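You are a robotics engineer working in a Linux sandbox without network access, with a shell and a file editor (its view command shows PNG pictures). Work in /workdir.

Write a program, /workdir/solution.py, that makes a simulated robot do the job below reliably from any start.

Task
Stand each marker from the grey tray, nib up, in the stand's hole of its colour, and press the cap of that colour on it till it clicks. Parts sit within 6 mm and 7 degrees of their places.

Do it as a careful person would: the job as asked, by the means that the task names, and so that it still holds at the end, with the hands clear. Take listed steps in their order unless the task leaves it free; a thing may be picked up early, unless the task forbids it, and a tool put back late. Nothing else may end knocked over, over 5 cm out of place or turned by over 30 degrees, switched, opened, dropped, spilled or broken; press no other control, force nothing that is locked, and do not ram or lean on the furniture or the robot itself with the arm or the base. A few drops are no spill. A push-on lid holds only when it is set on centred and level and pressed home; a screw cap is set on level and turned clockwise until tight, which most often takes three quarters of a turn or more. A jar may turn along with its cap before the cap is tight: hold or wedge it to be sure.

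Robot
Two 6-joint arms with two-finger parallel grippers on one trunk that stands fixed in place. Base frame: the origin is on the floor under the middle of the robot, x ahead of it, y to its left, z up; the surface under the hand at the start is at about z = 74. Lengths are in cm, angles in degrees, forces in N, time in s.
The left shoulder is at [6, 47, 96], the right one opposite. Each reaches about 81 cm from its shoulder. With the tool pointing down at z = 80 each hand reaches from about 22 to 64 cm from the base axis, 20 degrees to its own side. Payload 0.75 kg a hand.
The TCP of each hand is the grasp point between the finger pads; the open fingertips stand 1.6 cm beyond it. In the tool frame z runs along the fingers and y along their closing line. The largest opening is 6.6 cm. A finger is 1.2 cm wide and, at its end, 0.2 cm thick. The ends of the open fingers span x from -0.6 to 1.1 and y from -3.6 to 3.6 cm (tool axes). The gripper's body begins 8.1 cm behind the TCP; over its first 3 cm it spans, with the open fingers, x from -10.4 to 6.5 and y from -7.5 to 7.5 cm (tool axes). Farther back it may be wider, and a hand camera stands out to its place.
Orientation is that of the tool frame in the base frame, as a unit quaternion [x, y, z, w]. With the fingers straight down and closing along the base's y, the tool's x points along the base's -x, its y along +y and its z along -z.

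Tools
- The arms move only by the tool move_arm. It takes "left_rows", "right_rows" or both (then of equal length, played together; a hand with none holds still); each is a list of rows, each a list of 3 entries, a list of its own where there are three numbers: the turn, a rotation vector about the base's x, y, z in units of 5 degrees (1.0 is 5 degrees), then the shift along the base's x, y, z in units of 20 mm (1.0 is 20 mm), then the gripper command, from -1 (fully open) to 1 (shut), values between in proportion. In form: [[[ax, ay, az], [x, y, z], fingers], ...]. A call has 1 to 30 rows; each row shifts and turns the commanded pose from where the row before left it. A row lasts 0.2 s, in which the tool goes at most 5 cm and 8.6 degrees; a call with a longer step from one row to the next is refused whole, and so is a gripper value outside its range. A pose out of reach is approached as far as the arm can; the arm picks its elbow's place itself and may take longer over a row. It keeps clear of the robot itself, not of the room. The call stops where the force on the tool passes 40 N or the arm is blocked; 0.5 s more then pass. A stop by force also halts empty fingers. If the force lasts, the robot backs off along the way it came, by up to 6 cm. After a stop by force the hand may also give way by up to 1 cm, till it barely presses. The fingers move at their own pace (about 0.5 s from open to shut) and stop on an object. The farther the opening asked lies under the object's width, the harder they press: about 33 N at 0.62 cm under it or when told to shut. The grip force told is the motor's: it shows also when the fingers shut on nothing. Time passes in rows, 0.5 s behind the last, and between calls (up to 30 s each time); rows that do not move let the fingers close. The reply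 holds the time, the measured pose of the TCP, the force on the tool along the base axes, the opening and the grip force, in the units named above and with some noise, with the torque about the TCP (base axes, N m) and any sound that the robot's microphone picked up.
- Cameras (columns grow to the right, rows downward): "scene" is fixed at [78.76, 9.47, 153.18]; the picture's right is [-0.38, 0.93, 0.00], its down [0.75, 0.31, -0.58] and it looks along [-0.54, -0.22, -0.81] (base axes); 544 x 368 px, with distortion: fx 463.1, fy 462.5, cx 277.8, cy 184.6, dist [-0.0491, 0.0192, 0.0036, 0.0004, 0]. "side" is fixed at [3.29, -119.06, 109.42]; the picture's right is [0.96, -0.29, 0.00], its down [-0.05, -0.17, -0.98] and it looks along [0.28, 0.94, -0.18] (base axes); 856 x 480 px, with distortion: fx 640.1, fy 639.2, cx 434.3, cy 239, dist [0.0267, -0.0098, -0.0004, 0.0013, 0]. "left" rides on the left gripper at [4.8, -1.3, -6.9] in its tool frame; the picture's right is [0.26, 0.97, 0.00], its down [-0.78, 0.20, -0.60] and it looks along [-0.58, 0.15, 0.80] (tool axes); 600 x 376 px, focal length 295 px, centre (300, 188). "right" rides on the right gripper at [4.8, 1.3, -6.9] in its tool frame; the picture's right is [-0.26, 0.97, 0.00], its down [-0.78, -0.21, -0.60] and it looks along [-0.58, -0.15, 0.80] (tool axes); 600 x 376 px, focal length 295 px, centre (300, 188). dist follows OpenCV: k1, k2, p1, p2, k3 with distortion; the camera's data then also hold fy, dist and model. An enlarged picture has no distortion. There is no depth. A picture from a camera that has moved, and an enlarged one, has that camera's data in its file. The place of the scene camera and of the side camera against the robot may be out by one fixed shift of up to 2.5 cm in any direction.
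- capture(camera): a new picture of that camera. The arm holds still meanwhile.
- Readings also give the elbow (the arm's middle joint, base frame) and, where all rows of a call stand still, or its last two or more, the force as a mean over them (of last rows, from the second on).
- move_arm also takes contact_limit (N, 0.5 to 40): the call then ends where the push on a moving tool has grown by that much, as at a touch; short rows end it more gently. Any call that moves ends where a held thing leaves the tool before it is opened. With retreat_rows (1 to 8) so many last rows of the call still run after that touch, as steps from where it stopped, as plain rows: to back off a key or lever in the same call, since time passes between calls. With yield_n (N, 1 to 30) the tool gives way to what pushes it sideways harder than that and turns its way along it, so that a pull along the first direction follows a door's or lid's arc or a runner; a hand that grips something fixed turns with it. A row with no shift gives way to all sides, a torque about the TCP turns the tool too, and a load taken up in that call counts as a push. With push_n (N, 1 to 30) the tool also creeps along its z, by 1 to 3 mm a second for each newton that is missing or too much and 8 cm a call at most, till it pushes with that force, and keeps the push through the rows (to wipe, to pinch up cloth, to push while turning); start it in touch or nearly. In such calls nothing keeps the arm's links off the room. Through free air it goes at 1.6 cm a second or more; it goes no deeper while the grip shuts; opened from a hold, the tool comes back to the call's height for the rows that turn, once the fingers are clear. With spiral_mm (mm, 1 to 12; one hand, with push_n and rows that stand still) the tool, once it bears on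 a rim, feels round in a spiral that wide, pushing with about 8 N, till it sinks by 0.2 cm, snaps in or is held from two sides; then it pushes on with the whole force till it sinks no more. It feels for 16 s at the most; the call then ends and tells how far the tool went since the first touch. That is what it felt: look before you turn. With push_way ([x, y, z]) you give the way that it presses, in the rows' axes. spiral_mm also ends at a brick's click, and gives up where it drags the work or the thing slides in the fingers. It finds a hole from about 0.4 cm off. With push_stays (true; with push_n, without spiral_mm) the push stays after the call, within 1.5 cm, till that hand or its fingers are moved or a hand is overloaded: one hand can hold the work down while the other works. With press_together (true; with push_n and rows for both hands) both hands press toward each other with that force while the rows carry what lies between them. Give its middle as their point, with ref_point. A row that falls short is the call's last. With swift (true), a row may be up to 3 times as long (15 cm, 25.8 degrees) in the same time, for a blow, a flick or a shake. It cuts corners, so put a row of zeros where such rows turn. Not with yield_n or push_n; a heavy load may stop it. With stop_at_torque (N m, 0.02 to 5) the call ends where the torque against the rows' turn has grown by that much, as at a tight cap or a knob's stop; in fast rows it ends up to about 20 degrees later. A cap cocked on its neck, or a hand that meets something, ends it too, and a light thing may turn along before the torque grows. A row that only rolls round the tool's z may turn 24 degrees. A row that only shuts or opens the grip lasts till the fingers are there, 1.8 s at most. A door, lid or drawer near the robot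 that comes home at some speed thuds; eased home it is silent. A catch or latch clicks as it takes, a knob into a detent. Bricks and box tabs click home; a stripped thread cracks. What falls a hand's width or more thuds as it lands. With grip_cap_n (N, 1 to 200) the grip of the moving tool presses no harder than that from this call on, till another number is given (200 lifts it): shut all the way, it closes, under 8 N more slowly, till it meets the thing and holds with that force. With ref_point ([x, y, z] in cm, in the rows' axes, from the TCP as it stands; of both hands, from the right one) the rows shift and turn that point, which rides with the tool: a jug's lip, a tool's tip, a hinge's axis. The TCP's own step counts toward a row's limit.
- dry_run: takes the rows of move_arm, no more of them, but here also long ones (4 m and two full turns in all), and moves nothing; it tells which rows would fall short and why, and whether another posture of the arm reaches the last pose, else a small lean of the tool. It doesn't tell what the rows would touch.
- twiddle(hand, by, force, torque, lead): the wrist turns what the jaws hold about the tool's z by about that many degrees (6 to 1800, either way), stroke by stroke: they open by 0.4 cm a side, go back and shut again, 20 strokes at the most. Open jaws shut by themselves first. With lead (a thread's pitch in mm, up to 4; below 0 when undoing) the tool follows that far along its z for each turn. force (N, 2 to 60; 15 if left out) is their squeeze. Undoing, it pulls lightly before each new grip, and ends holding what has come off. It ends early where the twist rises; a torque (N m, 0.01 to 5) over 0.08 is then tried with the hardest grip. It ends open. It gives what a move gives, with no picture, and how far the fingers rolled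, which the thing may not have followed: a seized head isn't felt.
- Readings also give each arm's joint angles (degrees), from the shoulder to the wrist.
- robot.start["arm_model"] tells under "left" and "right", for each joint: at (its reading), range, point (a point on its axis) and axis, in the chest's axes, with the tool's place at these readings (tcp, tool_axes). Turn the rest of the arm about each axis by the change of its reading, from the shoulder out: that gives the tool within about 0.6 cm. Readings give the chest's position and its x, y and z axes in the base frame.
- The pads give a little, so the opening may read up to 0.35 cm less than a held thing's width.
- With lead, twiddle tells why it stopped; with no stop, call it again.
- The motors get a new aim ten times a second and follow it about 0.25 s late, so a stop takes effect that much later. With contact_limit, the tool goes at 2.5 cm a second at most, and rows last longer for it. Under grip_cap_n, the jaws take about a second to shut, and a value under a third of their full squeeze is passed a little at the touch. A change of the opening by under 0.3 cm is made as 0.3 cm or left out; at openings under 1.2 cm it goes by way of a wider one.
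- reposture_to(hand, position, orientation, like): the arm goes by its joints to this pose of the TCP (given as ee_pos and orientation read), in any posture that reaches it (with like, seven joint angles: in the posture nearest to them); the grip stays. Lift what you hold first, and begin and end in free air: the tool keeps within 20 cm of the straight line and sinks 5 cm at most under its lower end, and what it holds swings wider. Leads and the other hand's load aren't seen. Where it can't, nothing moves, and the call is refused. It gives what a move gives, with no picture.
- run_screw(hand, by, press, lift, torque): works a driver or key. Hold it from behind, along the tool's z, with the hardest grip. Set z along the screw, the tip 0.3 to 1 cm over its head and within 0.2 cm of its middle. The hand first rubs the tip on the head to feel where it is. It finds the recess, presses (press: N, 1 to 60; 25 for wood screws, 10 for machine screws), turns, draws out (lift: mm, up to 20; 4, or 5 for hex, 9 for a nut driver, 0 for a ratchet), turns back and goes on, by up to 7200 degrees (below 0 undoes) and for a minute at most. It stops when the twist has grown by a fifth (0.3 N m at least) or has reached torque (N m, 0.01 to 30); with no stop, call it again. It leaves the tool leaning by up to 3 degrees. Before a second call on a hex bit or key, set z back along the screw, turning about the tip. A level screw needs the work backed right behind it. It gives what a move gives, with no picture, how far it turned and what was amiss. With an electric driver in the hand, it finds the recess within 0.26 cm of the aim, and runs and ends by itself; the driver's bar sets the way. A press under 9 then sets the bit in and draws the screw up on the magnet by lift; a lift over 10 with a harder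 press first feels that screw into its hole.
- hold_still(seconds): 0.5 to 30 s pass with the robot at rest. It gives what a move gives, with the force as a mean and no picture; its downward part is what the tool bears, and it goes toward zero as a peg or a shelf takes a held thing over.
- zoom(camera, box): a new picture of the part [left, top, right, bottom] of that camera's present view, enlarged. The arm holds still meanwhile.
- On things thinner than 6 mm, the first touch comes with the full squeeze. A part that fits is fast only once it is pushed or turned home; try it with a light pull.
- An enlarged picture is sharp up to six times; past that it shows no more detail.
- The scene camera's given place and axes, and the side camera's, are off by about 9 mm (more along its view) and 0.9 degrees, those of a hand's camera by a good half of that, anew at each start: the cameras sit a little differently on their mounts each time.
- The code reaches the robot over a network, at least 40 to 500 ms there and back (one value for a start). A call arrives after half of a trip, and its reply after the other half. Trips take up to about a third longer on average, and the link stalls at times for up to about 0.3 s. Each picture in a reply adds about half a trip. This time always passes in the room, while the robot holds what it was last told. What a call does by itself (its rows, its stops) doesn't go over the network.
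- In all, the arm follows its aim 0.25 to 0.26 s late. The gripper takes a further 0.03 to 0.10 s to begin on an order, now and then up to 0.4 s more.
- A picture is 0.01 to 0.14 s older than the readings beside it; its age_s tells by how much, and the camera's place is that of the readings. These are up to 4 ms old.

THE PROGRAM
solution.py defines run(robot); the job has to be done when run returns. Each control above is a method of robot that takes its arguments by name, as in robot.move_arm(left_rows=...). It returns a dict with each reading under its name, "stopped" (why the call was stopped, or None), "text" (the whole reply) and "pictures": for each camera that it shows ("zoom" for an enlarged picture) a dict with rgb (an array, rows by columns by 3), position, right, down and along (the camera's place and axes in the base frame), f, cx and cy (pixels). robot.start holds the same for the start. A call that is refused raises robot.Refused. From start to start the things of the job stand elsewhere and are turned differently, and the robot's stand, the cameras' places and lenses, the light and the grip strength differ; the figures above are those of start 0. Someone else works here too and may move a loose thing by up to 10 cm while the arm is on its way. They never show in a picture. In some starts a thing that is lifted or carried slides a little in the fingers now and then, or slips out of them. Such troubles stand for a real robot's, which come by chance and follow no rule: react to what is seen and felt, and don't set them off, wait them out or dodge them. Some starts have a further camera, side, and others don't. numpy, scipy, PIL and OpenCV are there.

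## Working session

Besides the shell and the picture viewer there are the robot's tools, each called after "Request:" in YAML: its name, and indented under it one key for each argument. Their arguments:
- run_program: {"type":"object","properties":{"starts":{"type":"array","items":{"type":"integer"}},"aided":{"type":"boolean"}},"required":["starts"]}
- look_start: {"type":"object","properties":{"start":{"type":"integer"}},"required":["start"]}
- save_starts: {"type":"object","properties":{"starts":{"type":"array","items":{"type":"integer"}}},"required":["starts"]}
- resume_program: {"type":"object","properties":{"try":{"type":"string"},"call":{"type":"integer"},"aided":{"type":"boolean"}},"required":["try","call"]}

Start 0 reads:
time: 0.0
left_ee_pos: [33.99, 9.38, 100.68]
left_orientation: [0.002, 1.0, 0.007, -0.004]
left_contact_force: [0.0, -0.9, -0.2]
left_torque: [-0.04, -0.04, -0.03]
left_gripper_width: 6.59
left_grip_force: 0.1
left_joint angles: [53.4, 23.1, 0.0, 68.1, -0.1, 89.8, 53.1]
left_elbow: [16.3, 33.19, 121.32]
right_ee_pos: [42.8, -28.15, 99.57]
right_orientation: [-0.002, 1.0, -0.004, -0.006]
right_contact_force: [0.2, -0.7, 0.1]
right_torque: [0.01, 0.01, 0.0]
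right_gripper_width: 6.59
right_grip_force: 0.1
right_joint angles: [27.2, 11.8, 0.0, 86.9, -0.1, 82.1, 26.9]
right_elbow: [16.69, -41.5, 124.11]
chest position: [0.01, 0.0, 96.01]
chest axes: [[1.0, 0.0, 0.0], [0.0, 1.0, 0.0], [0.0, 0.0, 1.0]]
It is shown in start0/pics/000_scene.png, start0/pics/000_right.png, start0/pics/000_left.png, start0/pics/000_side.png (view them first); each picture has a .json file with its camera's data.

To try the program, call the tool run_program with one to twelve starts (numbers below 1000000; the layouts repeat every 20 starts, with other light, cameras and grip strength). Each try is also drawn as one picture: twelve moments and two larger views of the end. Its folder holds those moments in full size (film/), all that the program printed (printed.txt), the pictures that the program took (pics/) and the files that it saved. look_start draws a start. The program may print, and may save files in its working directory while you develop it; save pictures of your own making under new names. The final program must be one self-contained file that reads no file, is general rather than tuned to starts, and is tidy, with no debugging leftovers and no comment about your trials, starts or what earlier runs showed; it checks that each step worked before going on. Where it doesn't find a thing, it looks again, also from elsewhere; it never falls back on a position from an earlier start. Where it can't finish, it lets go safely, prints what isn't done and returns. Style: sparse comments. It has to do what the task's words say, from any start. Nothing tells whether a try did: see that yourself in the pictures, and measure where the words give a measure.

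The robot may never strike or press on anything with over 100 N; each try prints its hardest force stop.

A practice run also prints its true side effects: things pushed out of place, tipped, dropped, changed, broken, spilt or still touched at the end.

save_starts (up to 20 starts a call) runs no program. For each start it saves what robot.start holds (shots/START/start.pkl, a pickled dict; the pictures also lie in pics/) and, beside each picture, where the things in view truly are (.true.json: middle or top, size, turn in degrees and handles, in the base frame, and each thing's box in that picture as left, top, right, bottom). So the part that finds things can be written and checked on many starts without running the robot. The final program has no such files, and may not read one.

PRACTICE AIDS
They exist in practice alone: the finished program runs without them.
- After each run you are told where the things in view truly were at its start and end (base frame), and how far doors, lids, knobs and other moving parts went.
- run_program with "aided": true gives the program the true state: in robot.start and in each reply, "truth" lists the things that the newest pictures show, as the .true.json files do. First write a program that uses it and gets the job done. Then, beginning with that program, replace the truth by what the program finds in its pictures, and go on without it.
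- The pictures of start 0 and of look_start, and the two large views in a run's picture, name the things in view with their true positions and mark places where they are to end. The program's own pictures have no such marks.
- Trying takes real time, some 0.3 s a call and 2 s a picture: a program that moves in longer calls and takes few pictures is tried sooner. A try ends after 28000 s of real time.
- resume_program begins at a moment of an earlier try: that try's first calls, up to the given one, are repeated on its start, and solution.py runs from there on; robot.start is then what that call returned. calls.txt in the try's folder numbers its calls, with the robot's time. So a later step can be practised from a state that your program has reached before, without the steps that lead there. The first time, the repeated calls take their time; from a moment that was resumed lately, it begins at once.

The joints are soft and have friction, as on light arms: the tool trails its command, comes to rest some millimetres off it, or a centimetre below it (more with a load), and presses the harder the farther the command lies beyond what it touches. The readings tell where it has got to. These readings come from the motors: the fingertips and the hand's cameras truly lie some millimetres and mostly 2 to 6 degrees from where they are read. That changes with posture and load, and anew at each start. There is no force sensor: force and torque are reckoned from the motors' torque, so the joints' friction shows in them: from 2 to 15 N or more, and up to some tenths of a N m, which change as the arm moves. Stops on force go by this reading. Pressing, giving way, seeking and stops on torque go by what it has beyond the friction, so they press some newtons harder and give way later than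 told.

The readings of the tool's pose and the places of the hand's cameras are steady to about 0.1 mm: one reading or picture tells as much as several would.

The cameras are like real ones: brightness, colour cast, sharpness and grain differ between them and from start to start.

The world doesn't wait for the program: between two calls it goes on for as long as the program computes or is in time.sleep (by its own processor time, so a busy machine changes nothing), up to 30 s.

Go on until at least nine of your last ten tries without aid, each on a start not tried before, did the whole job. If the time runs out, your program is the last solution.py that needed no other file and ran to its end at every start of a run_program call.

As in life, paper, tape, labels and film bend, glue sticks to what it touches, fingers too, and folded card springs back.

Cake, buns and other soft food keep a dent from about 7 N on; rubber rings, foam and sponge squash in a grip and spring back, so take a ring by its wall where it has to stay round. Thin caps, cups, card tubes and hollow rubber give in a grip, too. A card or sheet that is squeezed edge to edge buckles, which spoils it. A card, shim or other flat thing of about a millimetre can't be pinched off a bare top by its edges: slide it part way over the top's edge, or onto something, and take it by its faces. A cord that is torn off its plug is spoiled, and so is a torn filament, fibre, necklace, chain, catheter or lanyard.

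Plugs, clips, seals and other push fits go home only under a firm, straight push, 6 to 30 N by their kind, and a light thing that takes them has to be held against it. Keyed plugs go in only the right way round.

```bash
cd /workdir; ls -laR . | head -50; cat start0/pics/*.json; nproc; free -g; python3 -V
```

```text
.:
total 16
drwxr-xr-x  4 agent agent 4096 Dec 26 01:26 .
drwxr-xr-x 22 root  root  4096 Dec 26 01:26 ..
drwxr-xr-x  2 agent agent 4096 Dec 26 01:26 pics
drwxr-xr-x  3 agent agent 4096 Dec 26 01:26 start0

./pics:
total 8
drwxr-xr-x 2 agent agent 4096 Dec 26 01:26 .
drwxr-xr-x 4 agent agent 4096 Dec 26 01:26 ..

./start0:
total 12
drwxr-xr-x 3 agent agent 4096 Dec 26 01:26 .
drwxr-xr-x 4 agent agent 4096 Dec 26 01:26 ..
drwxr-xr-x 2 agent agent 4096 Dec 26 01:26 pics

./start0/pics:
total 1540
drwxr-xr-x 2 agent agent   4096 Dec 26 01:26 .
drwxr-xr-x 3 agent agent   4096 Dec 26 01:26 ..
-rw-r--r-- 1 agent agent    195 Jan  1  1970 000_left.json
-rw-r--r-- 1 agent agent 326707 Jan  1  1970 000_left.png
-rw-r--r-- 1 agent agent    199 Jan  1  1970 000_right.json
-rw-r--r-- 1 agent agent 279990 Jan  1  1970 000_right.png
-rw-r--r-- 1 agent agent    272 Jan  1  1970 000_scene.json
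-rw-r--r-- 1 agent agent 345405 Jan  1  1970 000_scene.png
-rw-r--r-- 1 agent agent    276 Jan  1  1970 000_side.json
-rw-r--r-- 1 agent agent 590270 Jan  1  1970 000_side.png
{"position": [29.17, 8.01, 107.64], "right": [-0.2528, 0.9674, 0.0167], "down": [0.7819, 0.1941, 0.5925], "along": [0.5698, 0.1628, -0.8055], "f": 294.7, "cx": 300.0, "cy": 188.0, "age_s": 0.115}{"position": [38.07, -26.87, 106.74], "right": [0.2515, 0.9678, -0.0101], "down": [0.7846, -0.1978, 0.5876], "along": [0.5667, -0.1557, -0.8091], "f": 294.7, "cx": 300.0, "cy": 188.0, "age_s": 0.088}{"position": [78.76, 9.47, 153.18], "right": [-0.3762, 0.9266, 0.0], "down": [0.7537, 0.306, -0.5816], "along": [-0.5389, -0.2188, -0.8135], "f": 463.1, "cx": 277.8, "cy": 184.6, "fy": 462.5, "dist": [-0.0491, 0.0192, 0.0036, 0.0004, 0], "model": "radial", "age_s": 0.092}{"position": [3.29, -119.06, 109.42], "right": [0.9572, -0.2895, 0.0], "down": [-0.0515, -0.1701, -0.9841], "along": [0.2849, 0.9419, -0.1777], "f": 640.1, "cx": 434.3, "cy": 239.0, "fy": 639.2, "dist": [0.0267, -0.0098, -0.0004, 0.0013, 0], "model": "radial", "age_s": 0.106}2
               total        used        free      shared  buff/cache   available
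Mem:               3           0           3           0           0           3
Swap:              0           0           0
Python 3.13.15
```

View /workdir/start0/pics/000_scene.png

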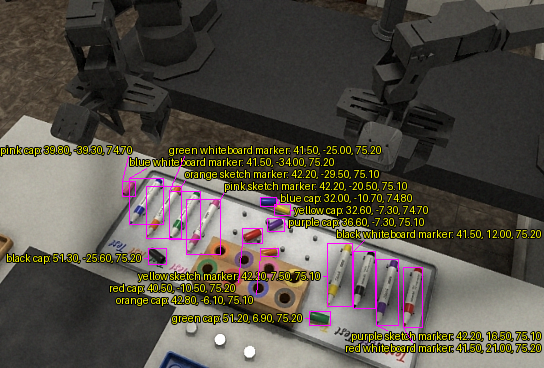

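View /workdir/start0/pics/000_right.png

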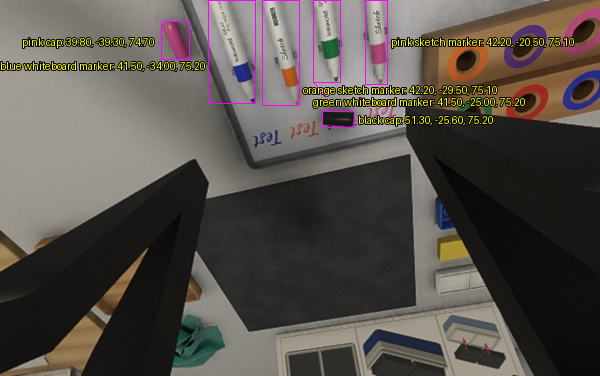

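View /workdir/start0/pics/000_left.png

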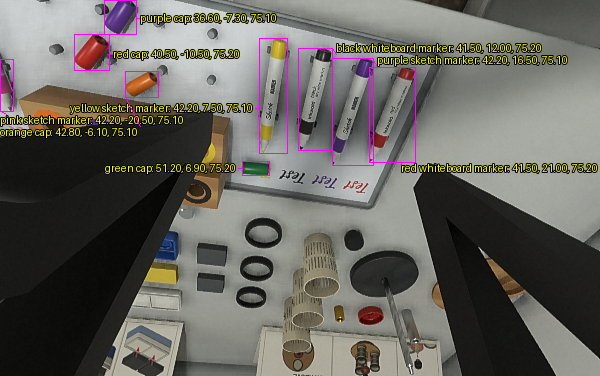

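View /workdir/start0/pics/000_side.png

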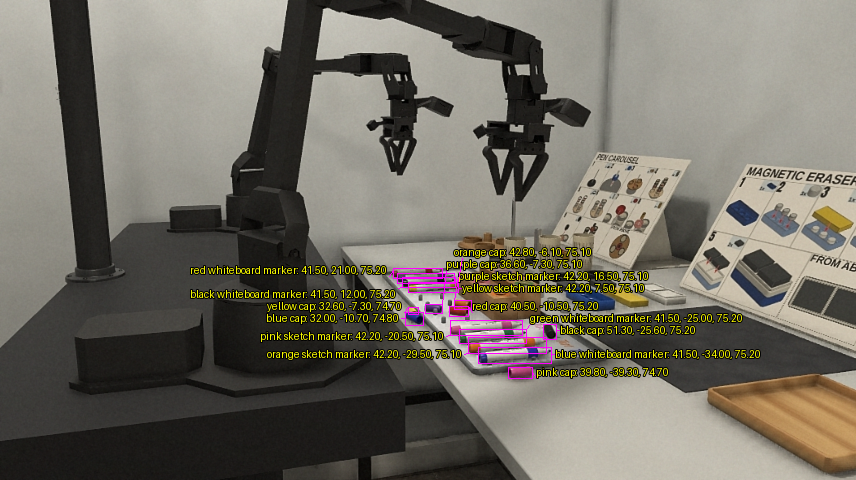

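Request:
save_starts:
  starts: [0,1,2,3,4,5,6,7,8,9,10,11,12,13,14,15,16,17,18,19]

```text
shots/0: start.pkl, pics/000_scene.true.json, pics/000_right.true.json, pics/000_left.true.json, pics/000_side.true.json
shots/1: start.pkl, pics/000_scene.true.json, pics/000_right.true.json, pics/000_left.true.json, pics/000_side.true.json
shots/2: start.pkl, pics/000_scene.true.json, pics/000_right.true.json, pics/000_left.true.json, pics/000_side.true.json
shots/3: start.pkl, pics/000_scene.true.json, pics/000_right.true.json, pics/000_left.true.json, pics/000_side.true.json
shots/4: start.pkl, pics/000_scene.true.json, pics/000_right.true.json, pics/000_left.true.json, pics/000_side.true.json
shots/5: start.pkl, pics/000_scene.true.json, pics/000_right.true.json, pics/000_left.true.json, pics/000_side.true.json
shots/6: start.pkl, pics/000_scene.true.json, pics/000_right.true.json, pics/000_left.true.json, pics/000_side.true.json
shots/7: start.pkl, pics/000_scene.true.json, pics/000_right.true.json, pics/000_left.true.json, pics/000_side.true.json
shots/8: start.pkl, pics/000_scene.true.json, pics/000_right.true.json, pics/000_left.true.json, pics/000_side.true.json
shots/9: start.pkl, pics/000_scene.true.json, pics/000_right.true.json, pics/000_left.true.json, pics/000_side.true.json
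shots/10: start.pkl, pics/000_scene.true.json, pics/000_right.true.json, pics/000_left.true.json, pics/000_side.true.json
shots/11: start.pkl, pics/000_scene.true.json, pics/000_right.true.json, pics/000_left.true.json, pics/000_side.true.json
shots/12: start.pkl, pics/000_scene.true.json, pics/000_right.true.json, pics/000_left.true.json, pics/000_side.true.json
shots/13: start.pkl, pics/000_scene.true.json, pics/000_right.true.json, pics/000_left.true.json, pics/000_side.true.json
shots/14: start.pkl, pics/000_scene.true.json, pics/000_right.true.json, pics/000_left.true.json, pics/000_side.true.json
shots/15: start.pkl, pics/000_scene.true.json, pics/000_right.true.json, pics/000_left.true.json, pics/000_side.true.json
shots/16: start.pkl, pics/000_scene.true.json, pics/000_right.true.json, pics/000_left.true.json, pics/000_side.true.json
shots/17: start.pkl, pics/000_scene.true.json, pics/000_right.true.json, pics/000_left.true.json, pics/000_side.true.json
shots/18: start.pkl, pics/000_scene.true.json, pics/000_right.true.json, pics/000_left.true.json, pics/000_side.true.json
shots/19: start.pkl, pics/000_scene.true.json, pics/000_right.true.json, pics/000_left.true.json, pics/000_side.true.json
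```

```bash
cd /workdir; ls shots/0 shots/0/pics; cat shots/0/pics/000_scene.true.json; echo; python3 -c "
import pickle
s=pickle.load(open('shots/0/start.pkl','rb'))
for k,v in s.items():
    if k=='pictures':
        for c,p in v.items(): print(c,{a:(b if a!='rgb' else b.shape) for a,b in p.items()})
    else: print(k,v)
"; pip list 2>/dev/null
```

```text
shots/0:
pics
start.pkl

shots/0/pics:
000_left.json
000_left.png
000_left.true.json
000_right.json
000_right.png
000_right.true.json
000_scene.json
000_scene.png
000_scene.true.json
000_side.json
000_side.png
000_side.true.json
{"time_s": 0.0, "things": [{"name": "yellow sketch marker", "centre": [42.2, 7.5, 75.1], "size": [1.5, 1.4, 13.0], "yaw": -90.0, "tilt": 90, "foot_top_z": [74.4, 75.8], "box": [327, 243, 352, 306]}, {"name": "pink sketch marker", "centre": [42.2, -20.5, 75.1], "size": [1.5, 1.4, 13.0], "yaw": -90.0, "tilt": 90, "foot_top_z": [74.4, 75.8], "box": [186, 199, 220, 254]}, {"name": "purple sketch marker", "centre": [42.2, 16.5, 75.1], "size": [1.5, 1.4, 13.0], "yaw": -90.0, "tilt": 90, "foot_top_z": [74.4, 75.8], "box": [376, 259, 398, 325]}, {"name": "orange sketch marker", "centre": [42.2, -29.5, 75.1], "size": [1.5, 1.4, 13.0], "yaw": -90.0, "tilt": 90, "foot_top_z": [74.4, 75.8], "box": [146, 186, 181, 238]}, {"name": "black whiteboard marker", "centre": [41.5, 12.0, 75.2], "size": [1.6, 1.6, 11.6], "yaw": -90.0, "tilt": 90, "foot_top_z": [74.4, 76.0], "box": [353, 251, 375, 308]}, {"name": "blue whiteboard marker", "centre": [41.5, -34.0, 75.2], "size": [1.6, 1.6, 11.6], "yaw": -90.0, "tilt": 90, "foot_top_z": [74.4, 76.0], "box": [129, 178, 163, 224]}, {"name": "red whiteboard marker", "centre": [41.5, 21.0, 75.2], "size": [1.6, 1.6, 11.6], "yaw": -90.0, "tilt": 90, "foot_top_z": [74.4, 76.0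], "box": [403, 267, 422, 327]}, {"name": "green whiteboard marker", "centre": [41.5, -25.0, 75.2], "size": [1.6, 1.6, 11.6], "yaw": -90.0, "tilt": 90, "foot_top_z": [74.4, 76.0], "box": [169, 191, 200, 239]}, {"name": "black cap", "centre": [51.3, -25.6, 75.2], "size": [1.6, 1.6, 3.4], "yaw": -107.0, "tilt": 91, "foot_top_z": [74.3, 76.0], "box": [148, 248, 166, 264]}, {"name": "blue cap", "centre": [32.0, -10.7, 74.8], "size": [1.6, 1.6, 3.4], "yaw": 111.0, "tilt": 91, "foot_top_z": [73.9, 75.6], "box": [260, 197, 276, 206]}, {"name": "red cap", "centre": [40.5, -10.5, 75.2], "size": [1.6, 1.6, 3.4], "yaw": 140.0, "tilt": 91, "foot_top_z": [74.3, 76.0], "box": [242, 228, 262, 243]}, {"name": "green cap", "centre": [51.2, 6.9, 75.2], "size": [1.6, 1.6, 3.4], "yaw": 95.0, "tilt": 91, "foot_top_z": [74.3, 76.0], "box": [309, 311, 330, 325]}, {"name": "yellow cap", "centre": [32.6, -7.3, 74.7], "size": [1.5, 1.5, 3.1], "yaw": 83.0, "tilt": 91, "foot_top_z": [73.9, 75.5], "box": [274, 204, 290, 215]}, {"name": "pink cap", "centre": [39.8, -39.3, 74.7], "size": [1.5, 1.5, 3.1], "yaw": -6.0, "tilt": 91, "foot_top_z": [73.9, 75.5], "box": [122, 181, 135, 196]}, {"name": "purple cap", "centre": [36.6, -7.3, 75.1], "size": [1.5, 1.5, 3.1], "yaw": 140.0, "tilt": 91, "foot_top_z": [74.3, 75.9], "box": [267, 218, 284, 231]}, {"name": "orange cap", "centre": [42.8, -6.1, 75.1], "size": [1.5, 1.5, 3.1], "yaw": 124.0, "tilt": 91, "foot_top_z": [74.3, 75.9], "box": [260, 248, 278, 256]}]}
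stopped None
text time: 0.0
left_ee_pos: [33.99, 9.38, 100.68]
left_orientation: [0.002, 1.0, 0.007, -0.004]
left_contact_force: [0.0, -0.9, -0.2]
left_torque: [-0.04, -0.04, -0.03]
left_gripper_width: 6.59
left_grip_force: 0.1
left_joint angles: [53.4, 23.1, 0.0, 68.1, -0.1, 89.8, 53.1]
left_elbow: [16.3, 33.19, 121.32]
right_ee_pos: [42.8, -28.15, 99.57]
right_orientation: [-0.002, 1.0, -0.004, -0.006]
right_contact_force: [0.2, -0.7, 0.1]
right_torque: [0.01, 0.01, 0.0]
right_gripper_width: 6.59
right_grip_force: 0.1
right_joint angles: [27.2, 11.8, 0.0, 86.9, -0.1, 82.1, 26.9]
right_elbow: [16.69, -41.5, 124.11]
chest position: [0.01, 0.0, 96.01]
chest axes: [[1.0, 0.0, 0.0], [0.0, 1.0, 0.0], [0.0, 0.0, 1.0]]
time 0.0
left_ee_pos [33.99, 9.38, 100.68]
left_orientation [0.002, 1.0, 0.007, -0.004]
left_contact_force [0.0, -0.9, -0.2]
left_torque [-0.04, -0.04, -0.03]
left_gripper_width 6.59
left_grip_force 0.1
left_joint angles [53.4, 23.1, 0.0, 68.1, -0.1, 89.8, 53.1]
left_elbow [16.3, 33.19, 121.32]
right_ee_pos [42.8, -28.15, 99.57]
right_orientation [-0.002, 1.0, -0.004, -0.006]
right_contact_force [0.2, -0.7, 0.1]
right_torque [0.01, 0.01, 0.0]
right_gripper_width 6.59
right_grip_force 0.1
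right_joint angles [27.2, 11.8, 0.0, 86.9, -0.1, 82.1, 26.9]
right_elbow [16.69, -41.5, 124.11]
chest position [0.01, 0.0, 96.01]
chest axes [[1.0, 0.0, 0.0], [0.0, 1.0, 0.0], [0.0, 0.0, 1.0]]
scene {'position': array([ 78.76,   9.47, 153.18]), 'right': array([-0.3762,  0.9266,  0.    ]), 'down': array([ 0.7537,  0.306 , -0.5816]), 'along': array([-0.5389, -0.2188, -0.8135]), 'f': 463.1, 'cx': 277.8, 'cy': 184.6, 'fy': 462.5, 'dist': array([-0.0491,  0.0192,  0.0036,  0.0004,  0.    ]), 'model': 'radial', 'age_s': 0.092, 'rgb': (368, 544, 3)}
right {'position': array([ 38.07, -26.87, 106.74]), 'right': array([ 0.2515,  0.9678, -0.0101]), 'down': array([ 0.7846, -0.1978,  0.5876]), 'along': array([ 0.5667, -0.1557, -0.8091]), 'f': 294.7, 'cx': 300.0, 'cy': 188.0, 'age_s': 0.088, 'rgb': (376, 600, 3)}
left {'position': array([ 29.17,   8.01, 107.64]), 'right': array([-0.2528,  0.9674,  0.0167]), 'down': array([0.7819, 0.1941, 0.5925]), 'along': array([ 0.5698,  0.1628, -0.8055]), 'f': 294.7, 'cx': 300.0, 'cy': 188.0, 'age_s': 0.115, 'rgb': (376, 600, 3)}
side {'position': array([   3.29, -119.06,  109.42]), 'right': array([ 0.9572, -0.2895,  0.    ]), 'down': array([-0.0515, -0.1701, -0.9841]), 'along': array([ 0.2849,  0.9419, -0.1777]), 'f': 640.1, 'cx': 434.3, 'cy': 239.0, 'fy': 639.2, 'dist': array([ 0.0267, -0.0098, -0.0004,  0.0013,  0.    ]), 'model': 'radial', 'age_s': 0.106, 'rgb': (480, 856, 3)}
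arm_model {'left': {'at': [53.4, 23.06, 0.0, 68.14, -0.06, 89.76, 53.11], 'range': [[-175.0, 175.0], [-104.0, 70.0], [0.0, 0.0], [2.0, 178.0], [-175.0, 175.0], [-105.0, 126.0], [-175.0, 175.0]], 'point': [[6.0, 47.0, -4.8], [6.0, 47.0, 0.0], [6.0, 47.0, 0.0], [16.27, 33.17, 25.27], [28.19, 17.11, 24.85], [34.15, 9.09, 24.64], [34.06, 9.23, 14.17]], 'axis': [[0.0, 0.0, -1.0], [0.8028, 0.5962, 0.0], [0.0, 0.0, 0.0], [0.8028, 0.5962, 0.0], [-0.5961, 0.8027, 0.021], [0.8029, 0.5962, 0.0011], [0.0092, -0.0141, 0.9999]], 'slides': [False, False, False, False, False, False, False], 'tcp': [33.98, 9.37, 4.67], 'tool_axes': [[-1.0, 0.0042, 0.0084], [0.0044, 0.9999, 0.0141], [-0.0084, 0.0141, -0.9999]]}, 'right': {'at': [27.17, 11.85, 0.0, 86.95, -0.06, 82.09, 26.92], 'range': [[-175.0, 175.0], [-104.0, 70.0], [0.0, 0.0], [2.0, 178.0], [-175.0, 175.0], [-105.0, 126.0], [-175.0, 175.0]], 'point': [[6.0, -47.0, -4.81], [6.0, -47.0, 0.0], [6.0, -47.0, 0.0], [16.66, -41.53, 28.14], [34.25, -32.5, 25.08], [43.04, -27.99, 23.55], [42.9, -28.07, 13.08]], 'axis': [[0.0, 0.0, 1.0], [-0.4566, 0.8896, 0.0], [0.0, 0.0, 0.0], [-0.4566, 0.8896, 0.0], [0.8792, 0.4513, -0.1529], [-0.4568, 0.8896, -0.001], [-0.0133, -0.0079, -0.9999]], 'slides': [False, False, False, False, False, False, False], 'tcp': [42.78, -28.15, 3.58], 'tool_axes': [[-0.9999, -0.0036, 0.0125], [-0.0037, 1.0, -0.0079], [-0.0125, -0.0079, -0.9999]]}}
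```

```bash
cd /workdir; mkdir -p view; cat > mont.py <<'E'
import pickle, numpy as np, cv2, json
for cam in ['scene']:
    ims=[]
    for i in range(20):
        s=pickle.load(open(f'shots/{i}/start.pkl','rb'))
        im=s['pictures'][cam]['rgb'].copy()
        print(i,im.shape,list(s['pictures']),s['pictures'][cam]['position'],s['left_ee_pos'],s['right_ee_pos'], s['arm_model']['left']['point'][1], s['chest position'])
        im=cv2.resize(im,(640,430))
        cv2.putText(im,str(i),(5,25),0,1,(255,255,0),2)
        ims.append(im)
    for k in range(0,20,6):
        g=ims[k:k+6]
        while len(g)<6:g.append(g[0]*0)
        cv2.imwrite(f'view/m_{cam}_{k}.png',np.vstack([np.hstack(g[:3]),np.hstack(g[3:])])[...,::-1])
E
python3 mont.py; python3 -c "import cv2,scipy,numpy;print(cv2.__version__,scipy.__version__,numpy.__version__)"; which gcc g++ cc; python3 -c "import torch"; python3 -c "import sklearn"; python3 -c "import matplotlib"
```

```text
0 (368, 544, 3) ['scene', 'right', 'left', 'side'] [ 78.76   9.47 153.18] [33.99, 9.38, 100.68] [42.8, -28.15, 99.57] [6.0, 47.0, 0.0] [0.01, 0.0, 96.01]
1 (368, 544, 3) ['scene', 'right', 'left', 'side'] [ 13.7  -67.65 131.82] [34.13, 8.85, 101.46] [37.12, -18.97, 101.35] [6.0, 47.0, 0.0] [-0.0, -0.01, 95.99]
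2 (368, 544, 3) ['scene', 'right', 'left', 'side'] [ 61.7  -45.25 156.16] [34.11, 8.94, 99.49] [32.1, -14.73, 104.06] [6.0, 47.0, 0.0] [0.0, 0.01, 95.99]
3 (368, 544, 3) ['scene', 'right', 'left', 'side'] [ 70.34  19.78 156.77] [36.31, 20.65, 105.03] [26.04, -12.4, 109.23] [6.0, 47.0, 0.0] [-0.01, 0.01, 96.02]
4 (368, 544, 3) ['scene', 'right', 'left', 'side'] [ 71.72 -54.69 138.9 ] [37.37, 18.59, 101.67] [33.59, -10.61, 99.63] [6.0, 47.0, 0.0] [0.0, -0.01, 96.01]
5 (368, 544, 3) ['scene', 'right', 'left', 'side'] [ 57.43 -41.54 156.27] [34.89, 4.81, 102.84] [35.04, -22.75, 101.98] [6.0, 47.0, 0.0] [-0.0, 0.0, 96.01]
6 (368, 544, 3) ['scene', 'right', 'left', 'side'] [ 85.86 -24.84 151.25] [33.78, 10.24, 100.84] [36.59, -20.0, 101.2] [6.0, 47.0, 0.0] [-0.01, 0.0, 95.99]
7 (368, 544, 3) ['scene', 'right', 'left', 'side'] [ 89.6  -18.6  140.57] [32.49, 32.49, 106.35] [28.48, -4.57, 105.0] [6.0, 47.0, 0.0] [-0.01, -0.01, 96.0]
8 (368, 544, 3) ['scene', 'right', 'left', 'side'] [ 97.56 -23.68 129.99] [31.61, 15.75, 103.73] [39.29, -13.78, 97.39] [6.0, 47.0, 0.0] [0.01, 0.01, 96.01]
9 (368, 544, 3) ['scene', 'right', 'left', 'side'] [ 88.52 -20.93 135.74] [37.93, 23.75, 99.87] [27.74, -7.92, 105.58] [6.0, 47.0, 0.0] [-0.01, -0.0, 96.0]
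10 (368, 544, 3) ['scene', 'right', 'left', 'side'] [ 66.75 -40.75 154.34] [29.97, 18.81, 109.94] [33.4, -11.4, 104.69] [6.0, 47.0, 0.0] [-0.0, 0.0, 95.99]
11 (368, 544, 3) ['scene', 'right', 'left', 'side'] [ 86.09  31.97 132.97] [27.92, 7.36, 105.28] [26.21, -12.12, 107.67] [6.0, 47.0, 0.0] [-0.01, -0.0, 96.0]
12 (368, 544, 3) ['scene', 'right', 'left', 'side'] [ 75.4   42.13 139.37] [26.23, 12.13, 107.52] [27.17, -9.72, 108.19] [6.0, 47.0, 0.0] [-0.01, -0.01, 96.0]
13 (368, 544, 3) ['scene', 'right', 'left', 'side'] [ 95.12 -24.3  135.71] [31.54, 15.96, 109.29] [37.82, -17.33, 97.47] [6.0, 47.0, 0.0] [-0.0, -0.01, 96.0]
14 (368, 544, 3) ['scene', 'right', 'left', 'side'] [ 92.67  -2.54 134.69] [30.36, 18.24, 109.21] [26.59, -11.17, 107.02] [6.0, 47.0, 0.0] [-0.0, -0.01, 95.99]
15 (368, 544, 3) ['scene', 'right', 'left', 'side'] [ 67.42  36.1  148.76] [34.24, 8.24, 101.78] [38.39, -23.09, 101.78] [6.0, 47.0, 0.0] [0.0, 0.01, 96.0]
16 (368, 544, 3) ['scene', 'right', 'left', 'side'] [ 68.78 -43.58 146.7 ] [33.9, 9.54, 102.89] [32.13, -14.47, 104.3] [6.0, 47.0, 0.0] [-0.0, -0.01, 96.0]
17 (368, 544, 3) ['scene', 'right', 'left', 'side'] [ 99.31  12.3  130.93] [38.02, 30.7, 104.58] [27.84, -7.54, 106.11] [6.0, 47.0, 0.0] [0.01, -0.01, 96.01]
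18 (368, 544, 3) ['scene', 'right', 'left', 'side'] [ 90.65  27.44 134.97] [41.26, 22.61, 100.38] [32.65, -13.35, 101.24] [6.0, 47.0, 0.0] [0.0, -0.01, 96.0]
19 (368, 544, 3) ['scene', 'right', 'left', 'side'] [ 78.53  -6.   152.  ] [31.73, 15.56, 107.17] [27.25, -9.49, 105.54] [6.0, 47.0, 0.0] [0.01, -0.02, 96.0]
4.12.0 1.16.1 2.3.5which: no gcc in (/usr/local/sbin:/usr/local/bin:/usr/sbin:/usr/bin:/sbin:/bin)
which: no g++ in (/usr/local/sbin:/usr/local/bin:/usr/sbin:/usr/bin:/sbin:/bin)
which: no cc in (/usr/local/sbin:/usr/local/bin:/usr/sbin:/usr/bin:/sbin:/bin)
Traceback (most recent call last):
  File "<string>", line 1, in <module>
    import torch
ModuleNotFoundError: No module named 'torch'
Traceback (most recent call last):
  File "<string>", line 1, in <module>
    import sklearn
ModuleNotFoundError: No module named 'sklearn'
Traceback (most recent call last):
  File "<string>", line 1, in <module>
    import matplotlib
ModuleNotFoundError: No module named 'matplotlib'
```

View /workdir/view/m_scene_0.png

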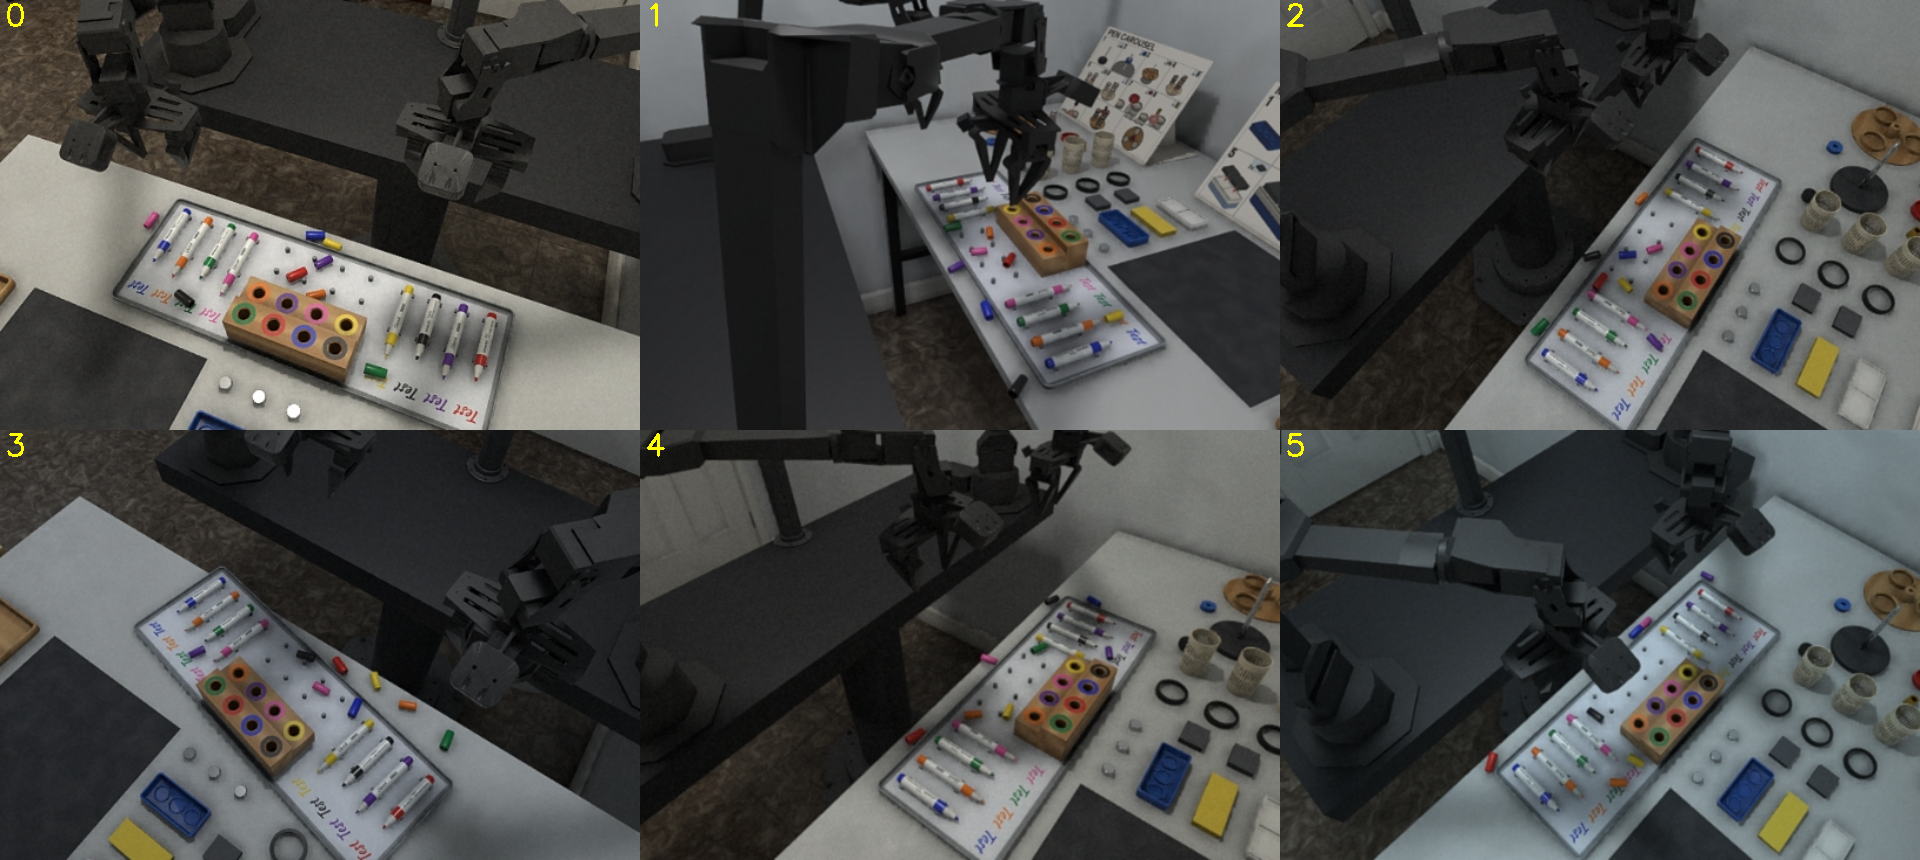

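View /workdir/view/m_scene_6.png

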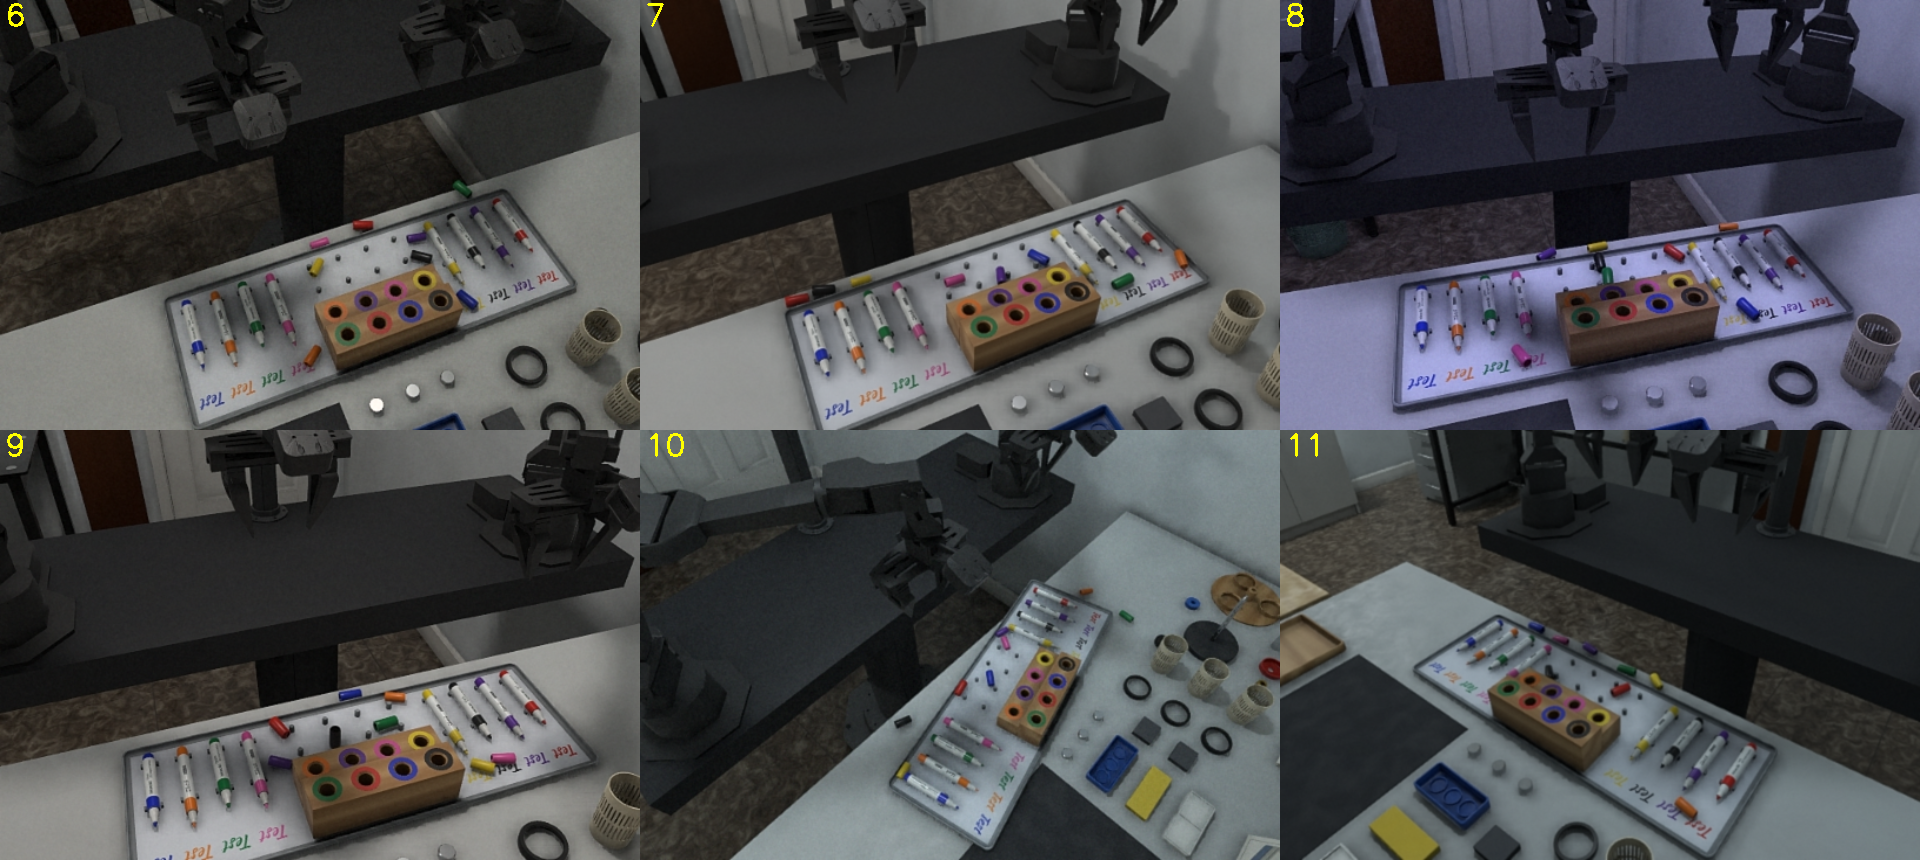

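View /workdir/view/m_scene_12.png

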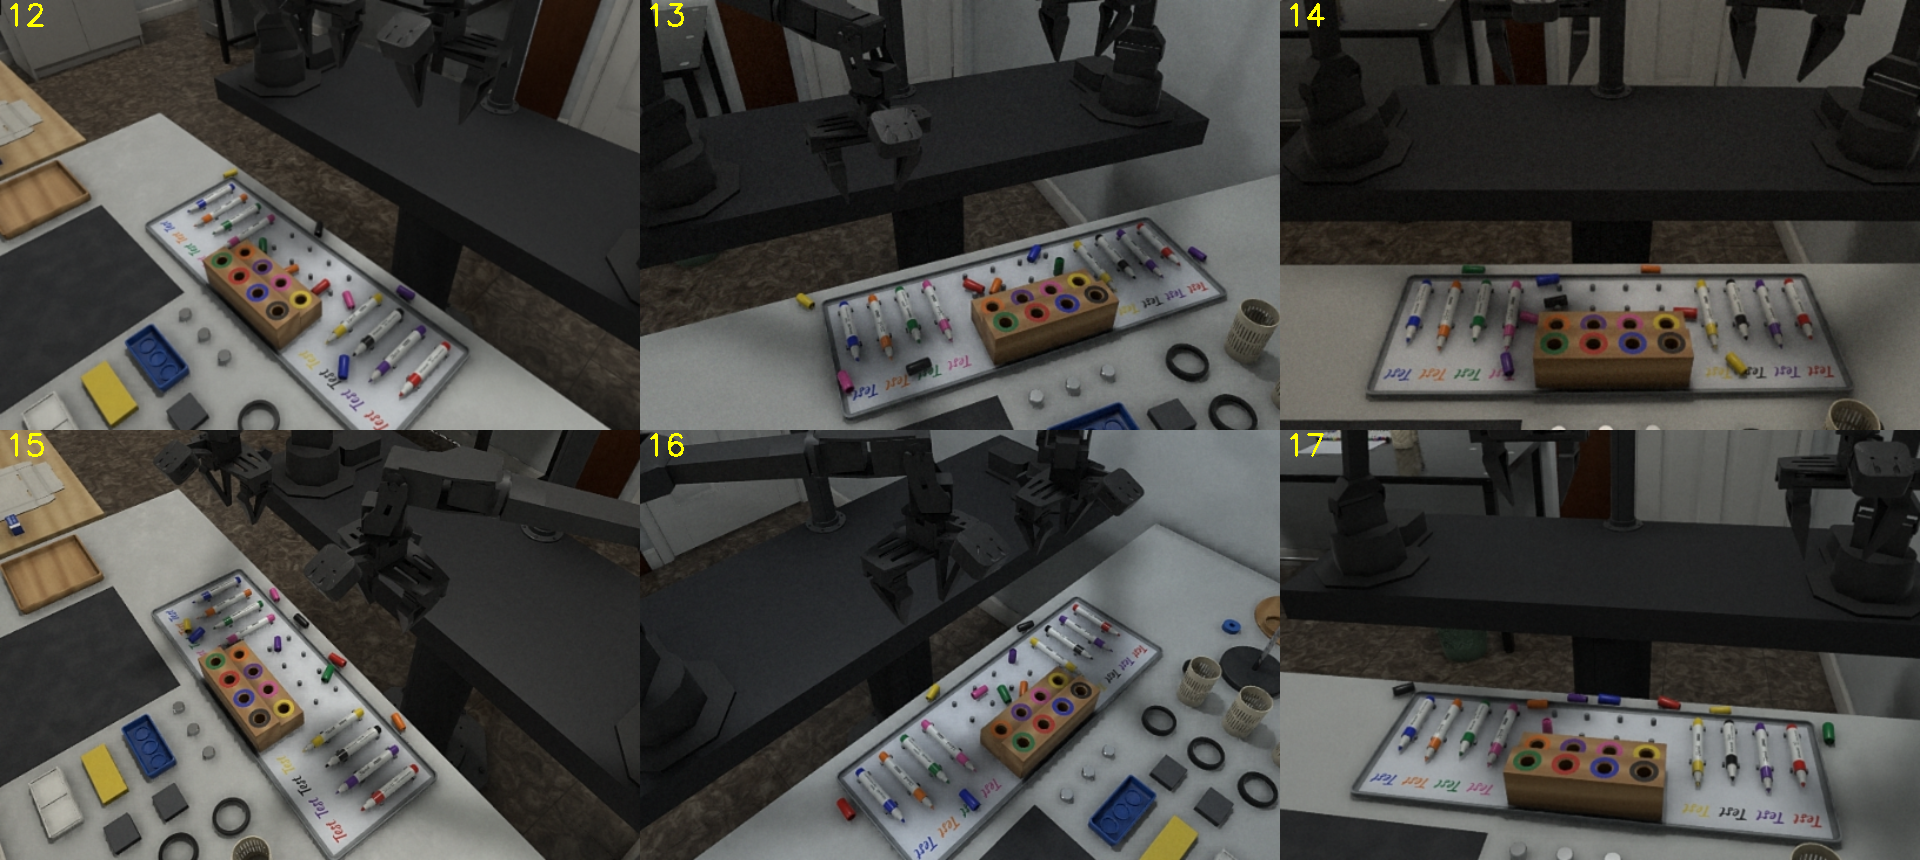

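```bash
cd /workdir; cat > tr.py <<'E'
import json,glob
def truth(i):
    T={}
    for f in glob.glob(f'shots/{i}/pics/*.true.json'):
        for t in json.load(open(f))['things']: T[t['name']]=t
    return T
if __name__=='__main__':
  names=set()
  for i in range(20):
    T=truth(i); names|=set(T)
    print(i,' '.join(f"{n.split()[0][:3]}:{t['centre'][0]:.0f},{t['centre'][1]:.0f},{t['centre'][2]:.1f},{t['yaw']:.0f}" for n,t in sorted(T.items()) if 'cap' in n))
    print('    ',' '.join(f"{n.split()[0][:3]}:{t['centre'][0]:.1f},{t['centre'][1]:.1f},{t['yaw']:.0f}" for n,t in sorted(T.items()) if 'cap' not in n and n.split()[0] in ('blue','pink','yellow','red')))
  print(names)
E
python3 tr.py
```

```text
0 bla:51,-26,75.2,-107 blu:32,-11,74.8,111 gre:51,7,75.2,95 ora:43,-6,75.1,124 pin:40,-39,74.7,-6 pur:37,-7,75.1,140 red:40,-10,75.2,140 yel:33,-7,74.7,83
     blu:41.5,-34.0,-90 pin:42.2,-20.5,-90 red:41.5,21.0,-90 yel:42.2,7.5,-90
1 bla:35,-30,74.8,41 blu:37,-15,74.8,-144 gre:41,9,75.2,178 ora:47,4,75.1,-113 pin:42,-0,75.1,166 pur:37,-3,74.7,126 red:47,-5,75.2,42 yel:56,-25,75.1,176
     blu:46.5,-29.0,-90 pin:47.2,-15.5,-90 red:46.5,26.0,-90 yel:47.2,12.5,-90
2 bla:37,-14,74.8,-129 blu:42,-10,75.2,40 gre:37,-31,74.8,-99 ora:38,3,74.7,-101 pin:46,-6,75.1,50 pur:56,-22,75.1,-17 red:41,-18,75.2,91 yel:46,-16,75.1,160
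     blu:46.5,-34.0,-90 pin:47.2,-20.5,-90 red:46.5,21.0,-90 yel:47.2,7.5,-90
3 bla:35,-8,75.2,-75 blu:38,5,75.2,-170 gre:34,21,74.8,-173 ora:33,12,74.7,-71 pin:39,-2,75.1,89 pur:46,-25,75.1,-30 red:33,-2,74.8,157 yel:32,5,74.7,42
     blu:35.8,-32.8,-102 pin:39.4,-19.7,-102 red:47.3,21.0,-102 yel:45.2,7.7,-102
4 bla:37,26,74.8,-110 blu:45,31,74.8,162 gre:43,10,75.2,68 ora:42,-12,75.1,39 pin:36,1,74.7,8 pur:55,17,75.1,-63 red:37,-22,74.8,77 yel:47,-8,75.1,104
     blu:46.5,-29.0,-90 pin:47.2,-15.5,-90 red:46.5,26.0,-90 yel:47.2,12.5,-90
5 bla:34,-17,75.2,-175 blu:27,3,74.8,-178 gre:28,-9,74.8,88 ora:46,-23,75.1,38 pin:27,6,74.7,88 pur:29,26,74.7,-179 red:27,-36,74.8,-58 yel:46,-18,75.1,7
     blu:36.5,-34.0,-90 pin:37.2,-20.5,-90 red:36.5,21.0,-90 yel:37.2,7.5,-90
6 bla:46,4,75.2,-130 blu:56,7,75.2,-159 gre:36,17,74.8,20 ora:56,-19,75.1,125 pin:38,-11,74.7,-95 pur:43,5,75.1,77 red:37,-3,74.8,70 yel:42,-13,75.1,132
     blu:46.5,-34.0,-90 pin:47.2,-20.5,-90 red:46.5,21.0,-90 yel:47.2,7.5,-90
7 bla:32,-16,74.8,72 blu:40,17,75.2,-154 gre:50,26,75.2,-86 ora:50,38,75.1,-27 pin:39,3,75.1,85 pur:41,10,75.1,155 red:32,-20,74.8,81 yel:33,-10,74.7,83
     blu:41.5,-19.0,-90 pin:42.2,-5.5,-90 red:41.5,36.0,-90 yel:42.2,22.5,-90
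8 bla:36,-8,75.2,-5 blu:51,10,75.2,15 gre:40,-8,75.2,-12 ora:32,16,74.7,-106 pin:51,-22,75.1,-163 pur:32,-15,74.7,115 red:37,4,75.2,26 yel:32,-7,74.7,93
     blu:41.5,-34.0,-90 pin:42.2,-20.5,-90 red:41.5,21.0,-90 yel:42.2,7.5,-90
9 bla:36,-4,76.1,90 blu:28,1,74.8,88 gre:35,4,75.2,95 ora:30,8,75.1,-120 pin:46,17,75.1,-111 pur:37,-12,75.1,54 red:31,-11,75.2,19 yel:46,13,75.1,-134
     blu:36.5,-29.0,-90 pin:37.2,-15.5,-90 red:36.5,26.0,-90 yel:37.2,12.5,-90
10 bla:33,-20,74.8,71 blu:39,-0,75.2,-63 gre:52,35,74.8,173 ora:40,36,74.7,53 pin:36,9,75.1,-56 pur:33,11,75.1,-126 red:36,-7,75.2,-98 yel:41,-27,75.2,122
     blu:47.3,-26.0,-78 pin:45.2,-12.6,-78 red:35.8,27.8,-78 yel:39.3,14.7,-78
11 bla:42,-15,75.2,-132 blu:32,-27,74.8,-175 gre:32,-5,74.8,-81 ora:51,18,75.1,75 pin:32,-20,74.7,-82 pur:31,-14,74.7,77 red:37,-2,75.2,158 yel:32,1,74.7,52
     blu:41.5,-34.0,-90 pin:42.2,-20.5,-90 red:41.5,21.0,-90 yel:42.2,7.5,-90
12 bla:32,-7,74.8,134 blu:50,17,75.2,40 gre:42,-10,75.2,53 ora:43,-2,75.1,163 pin:40,9,75.1,57 pur:32,15,74.7,96 red:42,4,75.2,0 yel:33,-34,74.7,-14
     blu:41.5,-29.0,-90 pin:42.2,-15.5,-90 red:41.5,26.0,-90 yel:42.2,12.5,-90
13 bla:51,-16,75.2,98 blu:36,9,75.2,-46 gre:41,11,76.1,90 ora:41,-0,75.1,-45 pin:50,-26,75.1,-175 pur:46,36,74.7,-173 red:39,-4,75.2,38 yel:32,-30,74.7,29
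     blu:41.5,-24.0,-90 pin:42.2,-10.5,-90 red:41.5,31.0,-90 yel:42.2,17.5,-90
14 bla:35,-9,75.2,-77 blu:30,-11,75.2,105 gre:28,-23,74.8,87 ora:27,5,74.7,81 pin:38,-13,75.1,68 pur:46,-15,75.1,11 red:37,9,75.2,-97 yel:46,15,75.1,25
     blu:36.5,-29.0,-90 pin:37.2,-15.5,-90 red:36.5,26.0,-90 yel:37.2,12.5,-90
15 bla:32,-16,74.8,94 blu:51,-26,75.2,20 gre:36,-2,75.2,-147 ora:32,13,74.7,73 pin:32,-26,74.7,72 pur:39,-14,75.1,-126 red:32,-4,74.8,-76 yel:51,-29,75.1,-114
     blu:41.5,-34.0,-90 pin:42.2,-20.5,-90 red:41.5,21.0,-90 yel:42.2,7.5,-90
16 bla:27,15,74.8,-108 blu:46,-20,75.2,177 gre:36,-1,75.2,-23 ora:38,2,75.1,-56 pin:33,-4,75.1,82 pur:32,6,75.9,90 red:34,-34,74.8,176 yel:27,-10,74.7,-73
     blu:36.5,-29.0,-90 pin:37.2,-15.5,-90 red:36.5,26.0,-90 yel:37.2,12.5,-90
17 bla:33,-30,74.8,127 blu:32,4,74.8,85 gre:36,36,74.8,-7 ora:35,-7,75.1,-86 pin:41,-4,75.9,90 pur:32,-1,74.7,172 red:32,13,74.8,67 yel:33,21,74.7,-87
     blu:41.5,-24.0,-90 pin:42.2,-10.5,-90 red:41.5,31.0,-90 yel:42.2,17.5,-90
18 bla:34,-34,74.8,158 blu:38,-10,75.2,77 gre:32,5,74.8,162 ora:35,9,75.1,83 pin:39,5,75.1,-96 pur:32,-24,74.7,-112 red:32,-18,74.8,90 yel:37,-7,75.1,4
     blu:41.5,-29.0,-90 pin:42.2,-15.5,-90 red:41.5,26.0,-90 yel:42.2,12.5,-90
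19 bla:37,-3,75.2,-66 blu:30,4,75.2,-100 gre:27,13,74.8,89 ora:46,14,75.1,102 pin:27,-8,74.7,71 pur:31,-17,75.1,-74 red:32,-38,74.8,180 yel:34,-12,75.1,-151
     blu:36.5,-34.0,-90 pin:37.2,-20.5,-90 red:36.5,21.0,-90 yel:37.2,7.5,-90
{'purple cap', 'green cap', 'green whiteboard marker', 'orange sketch marker', 'blue cap', 'purple sketch marker', 'red whiteboard marker', 'pink cap', 'yellow sketch marker', 'blue whiteboard marker', 'black whiteboard marker', 'yellow cap', 'pink sketch marker', 'red cap', 'orange cap', 'black cap'}
```

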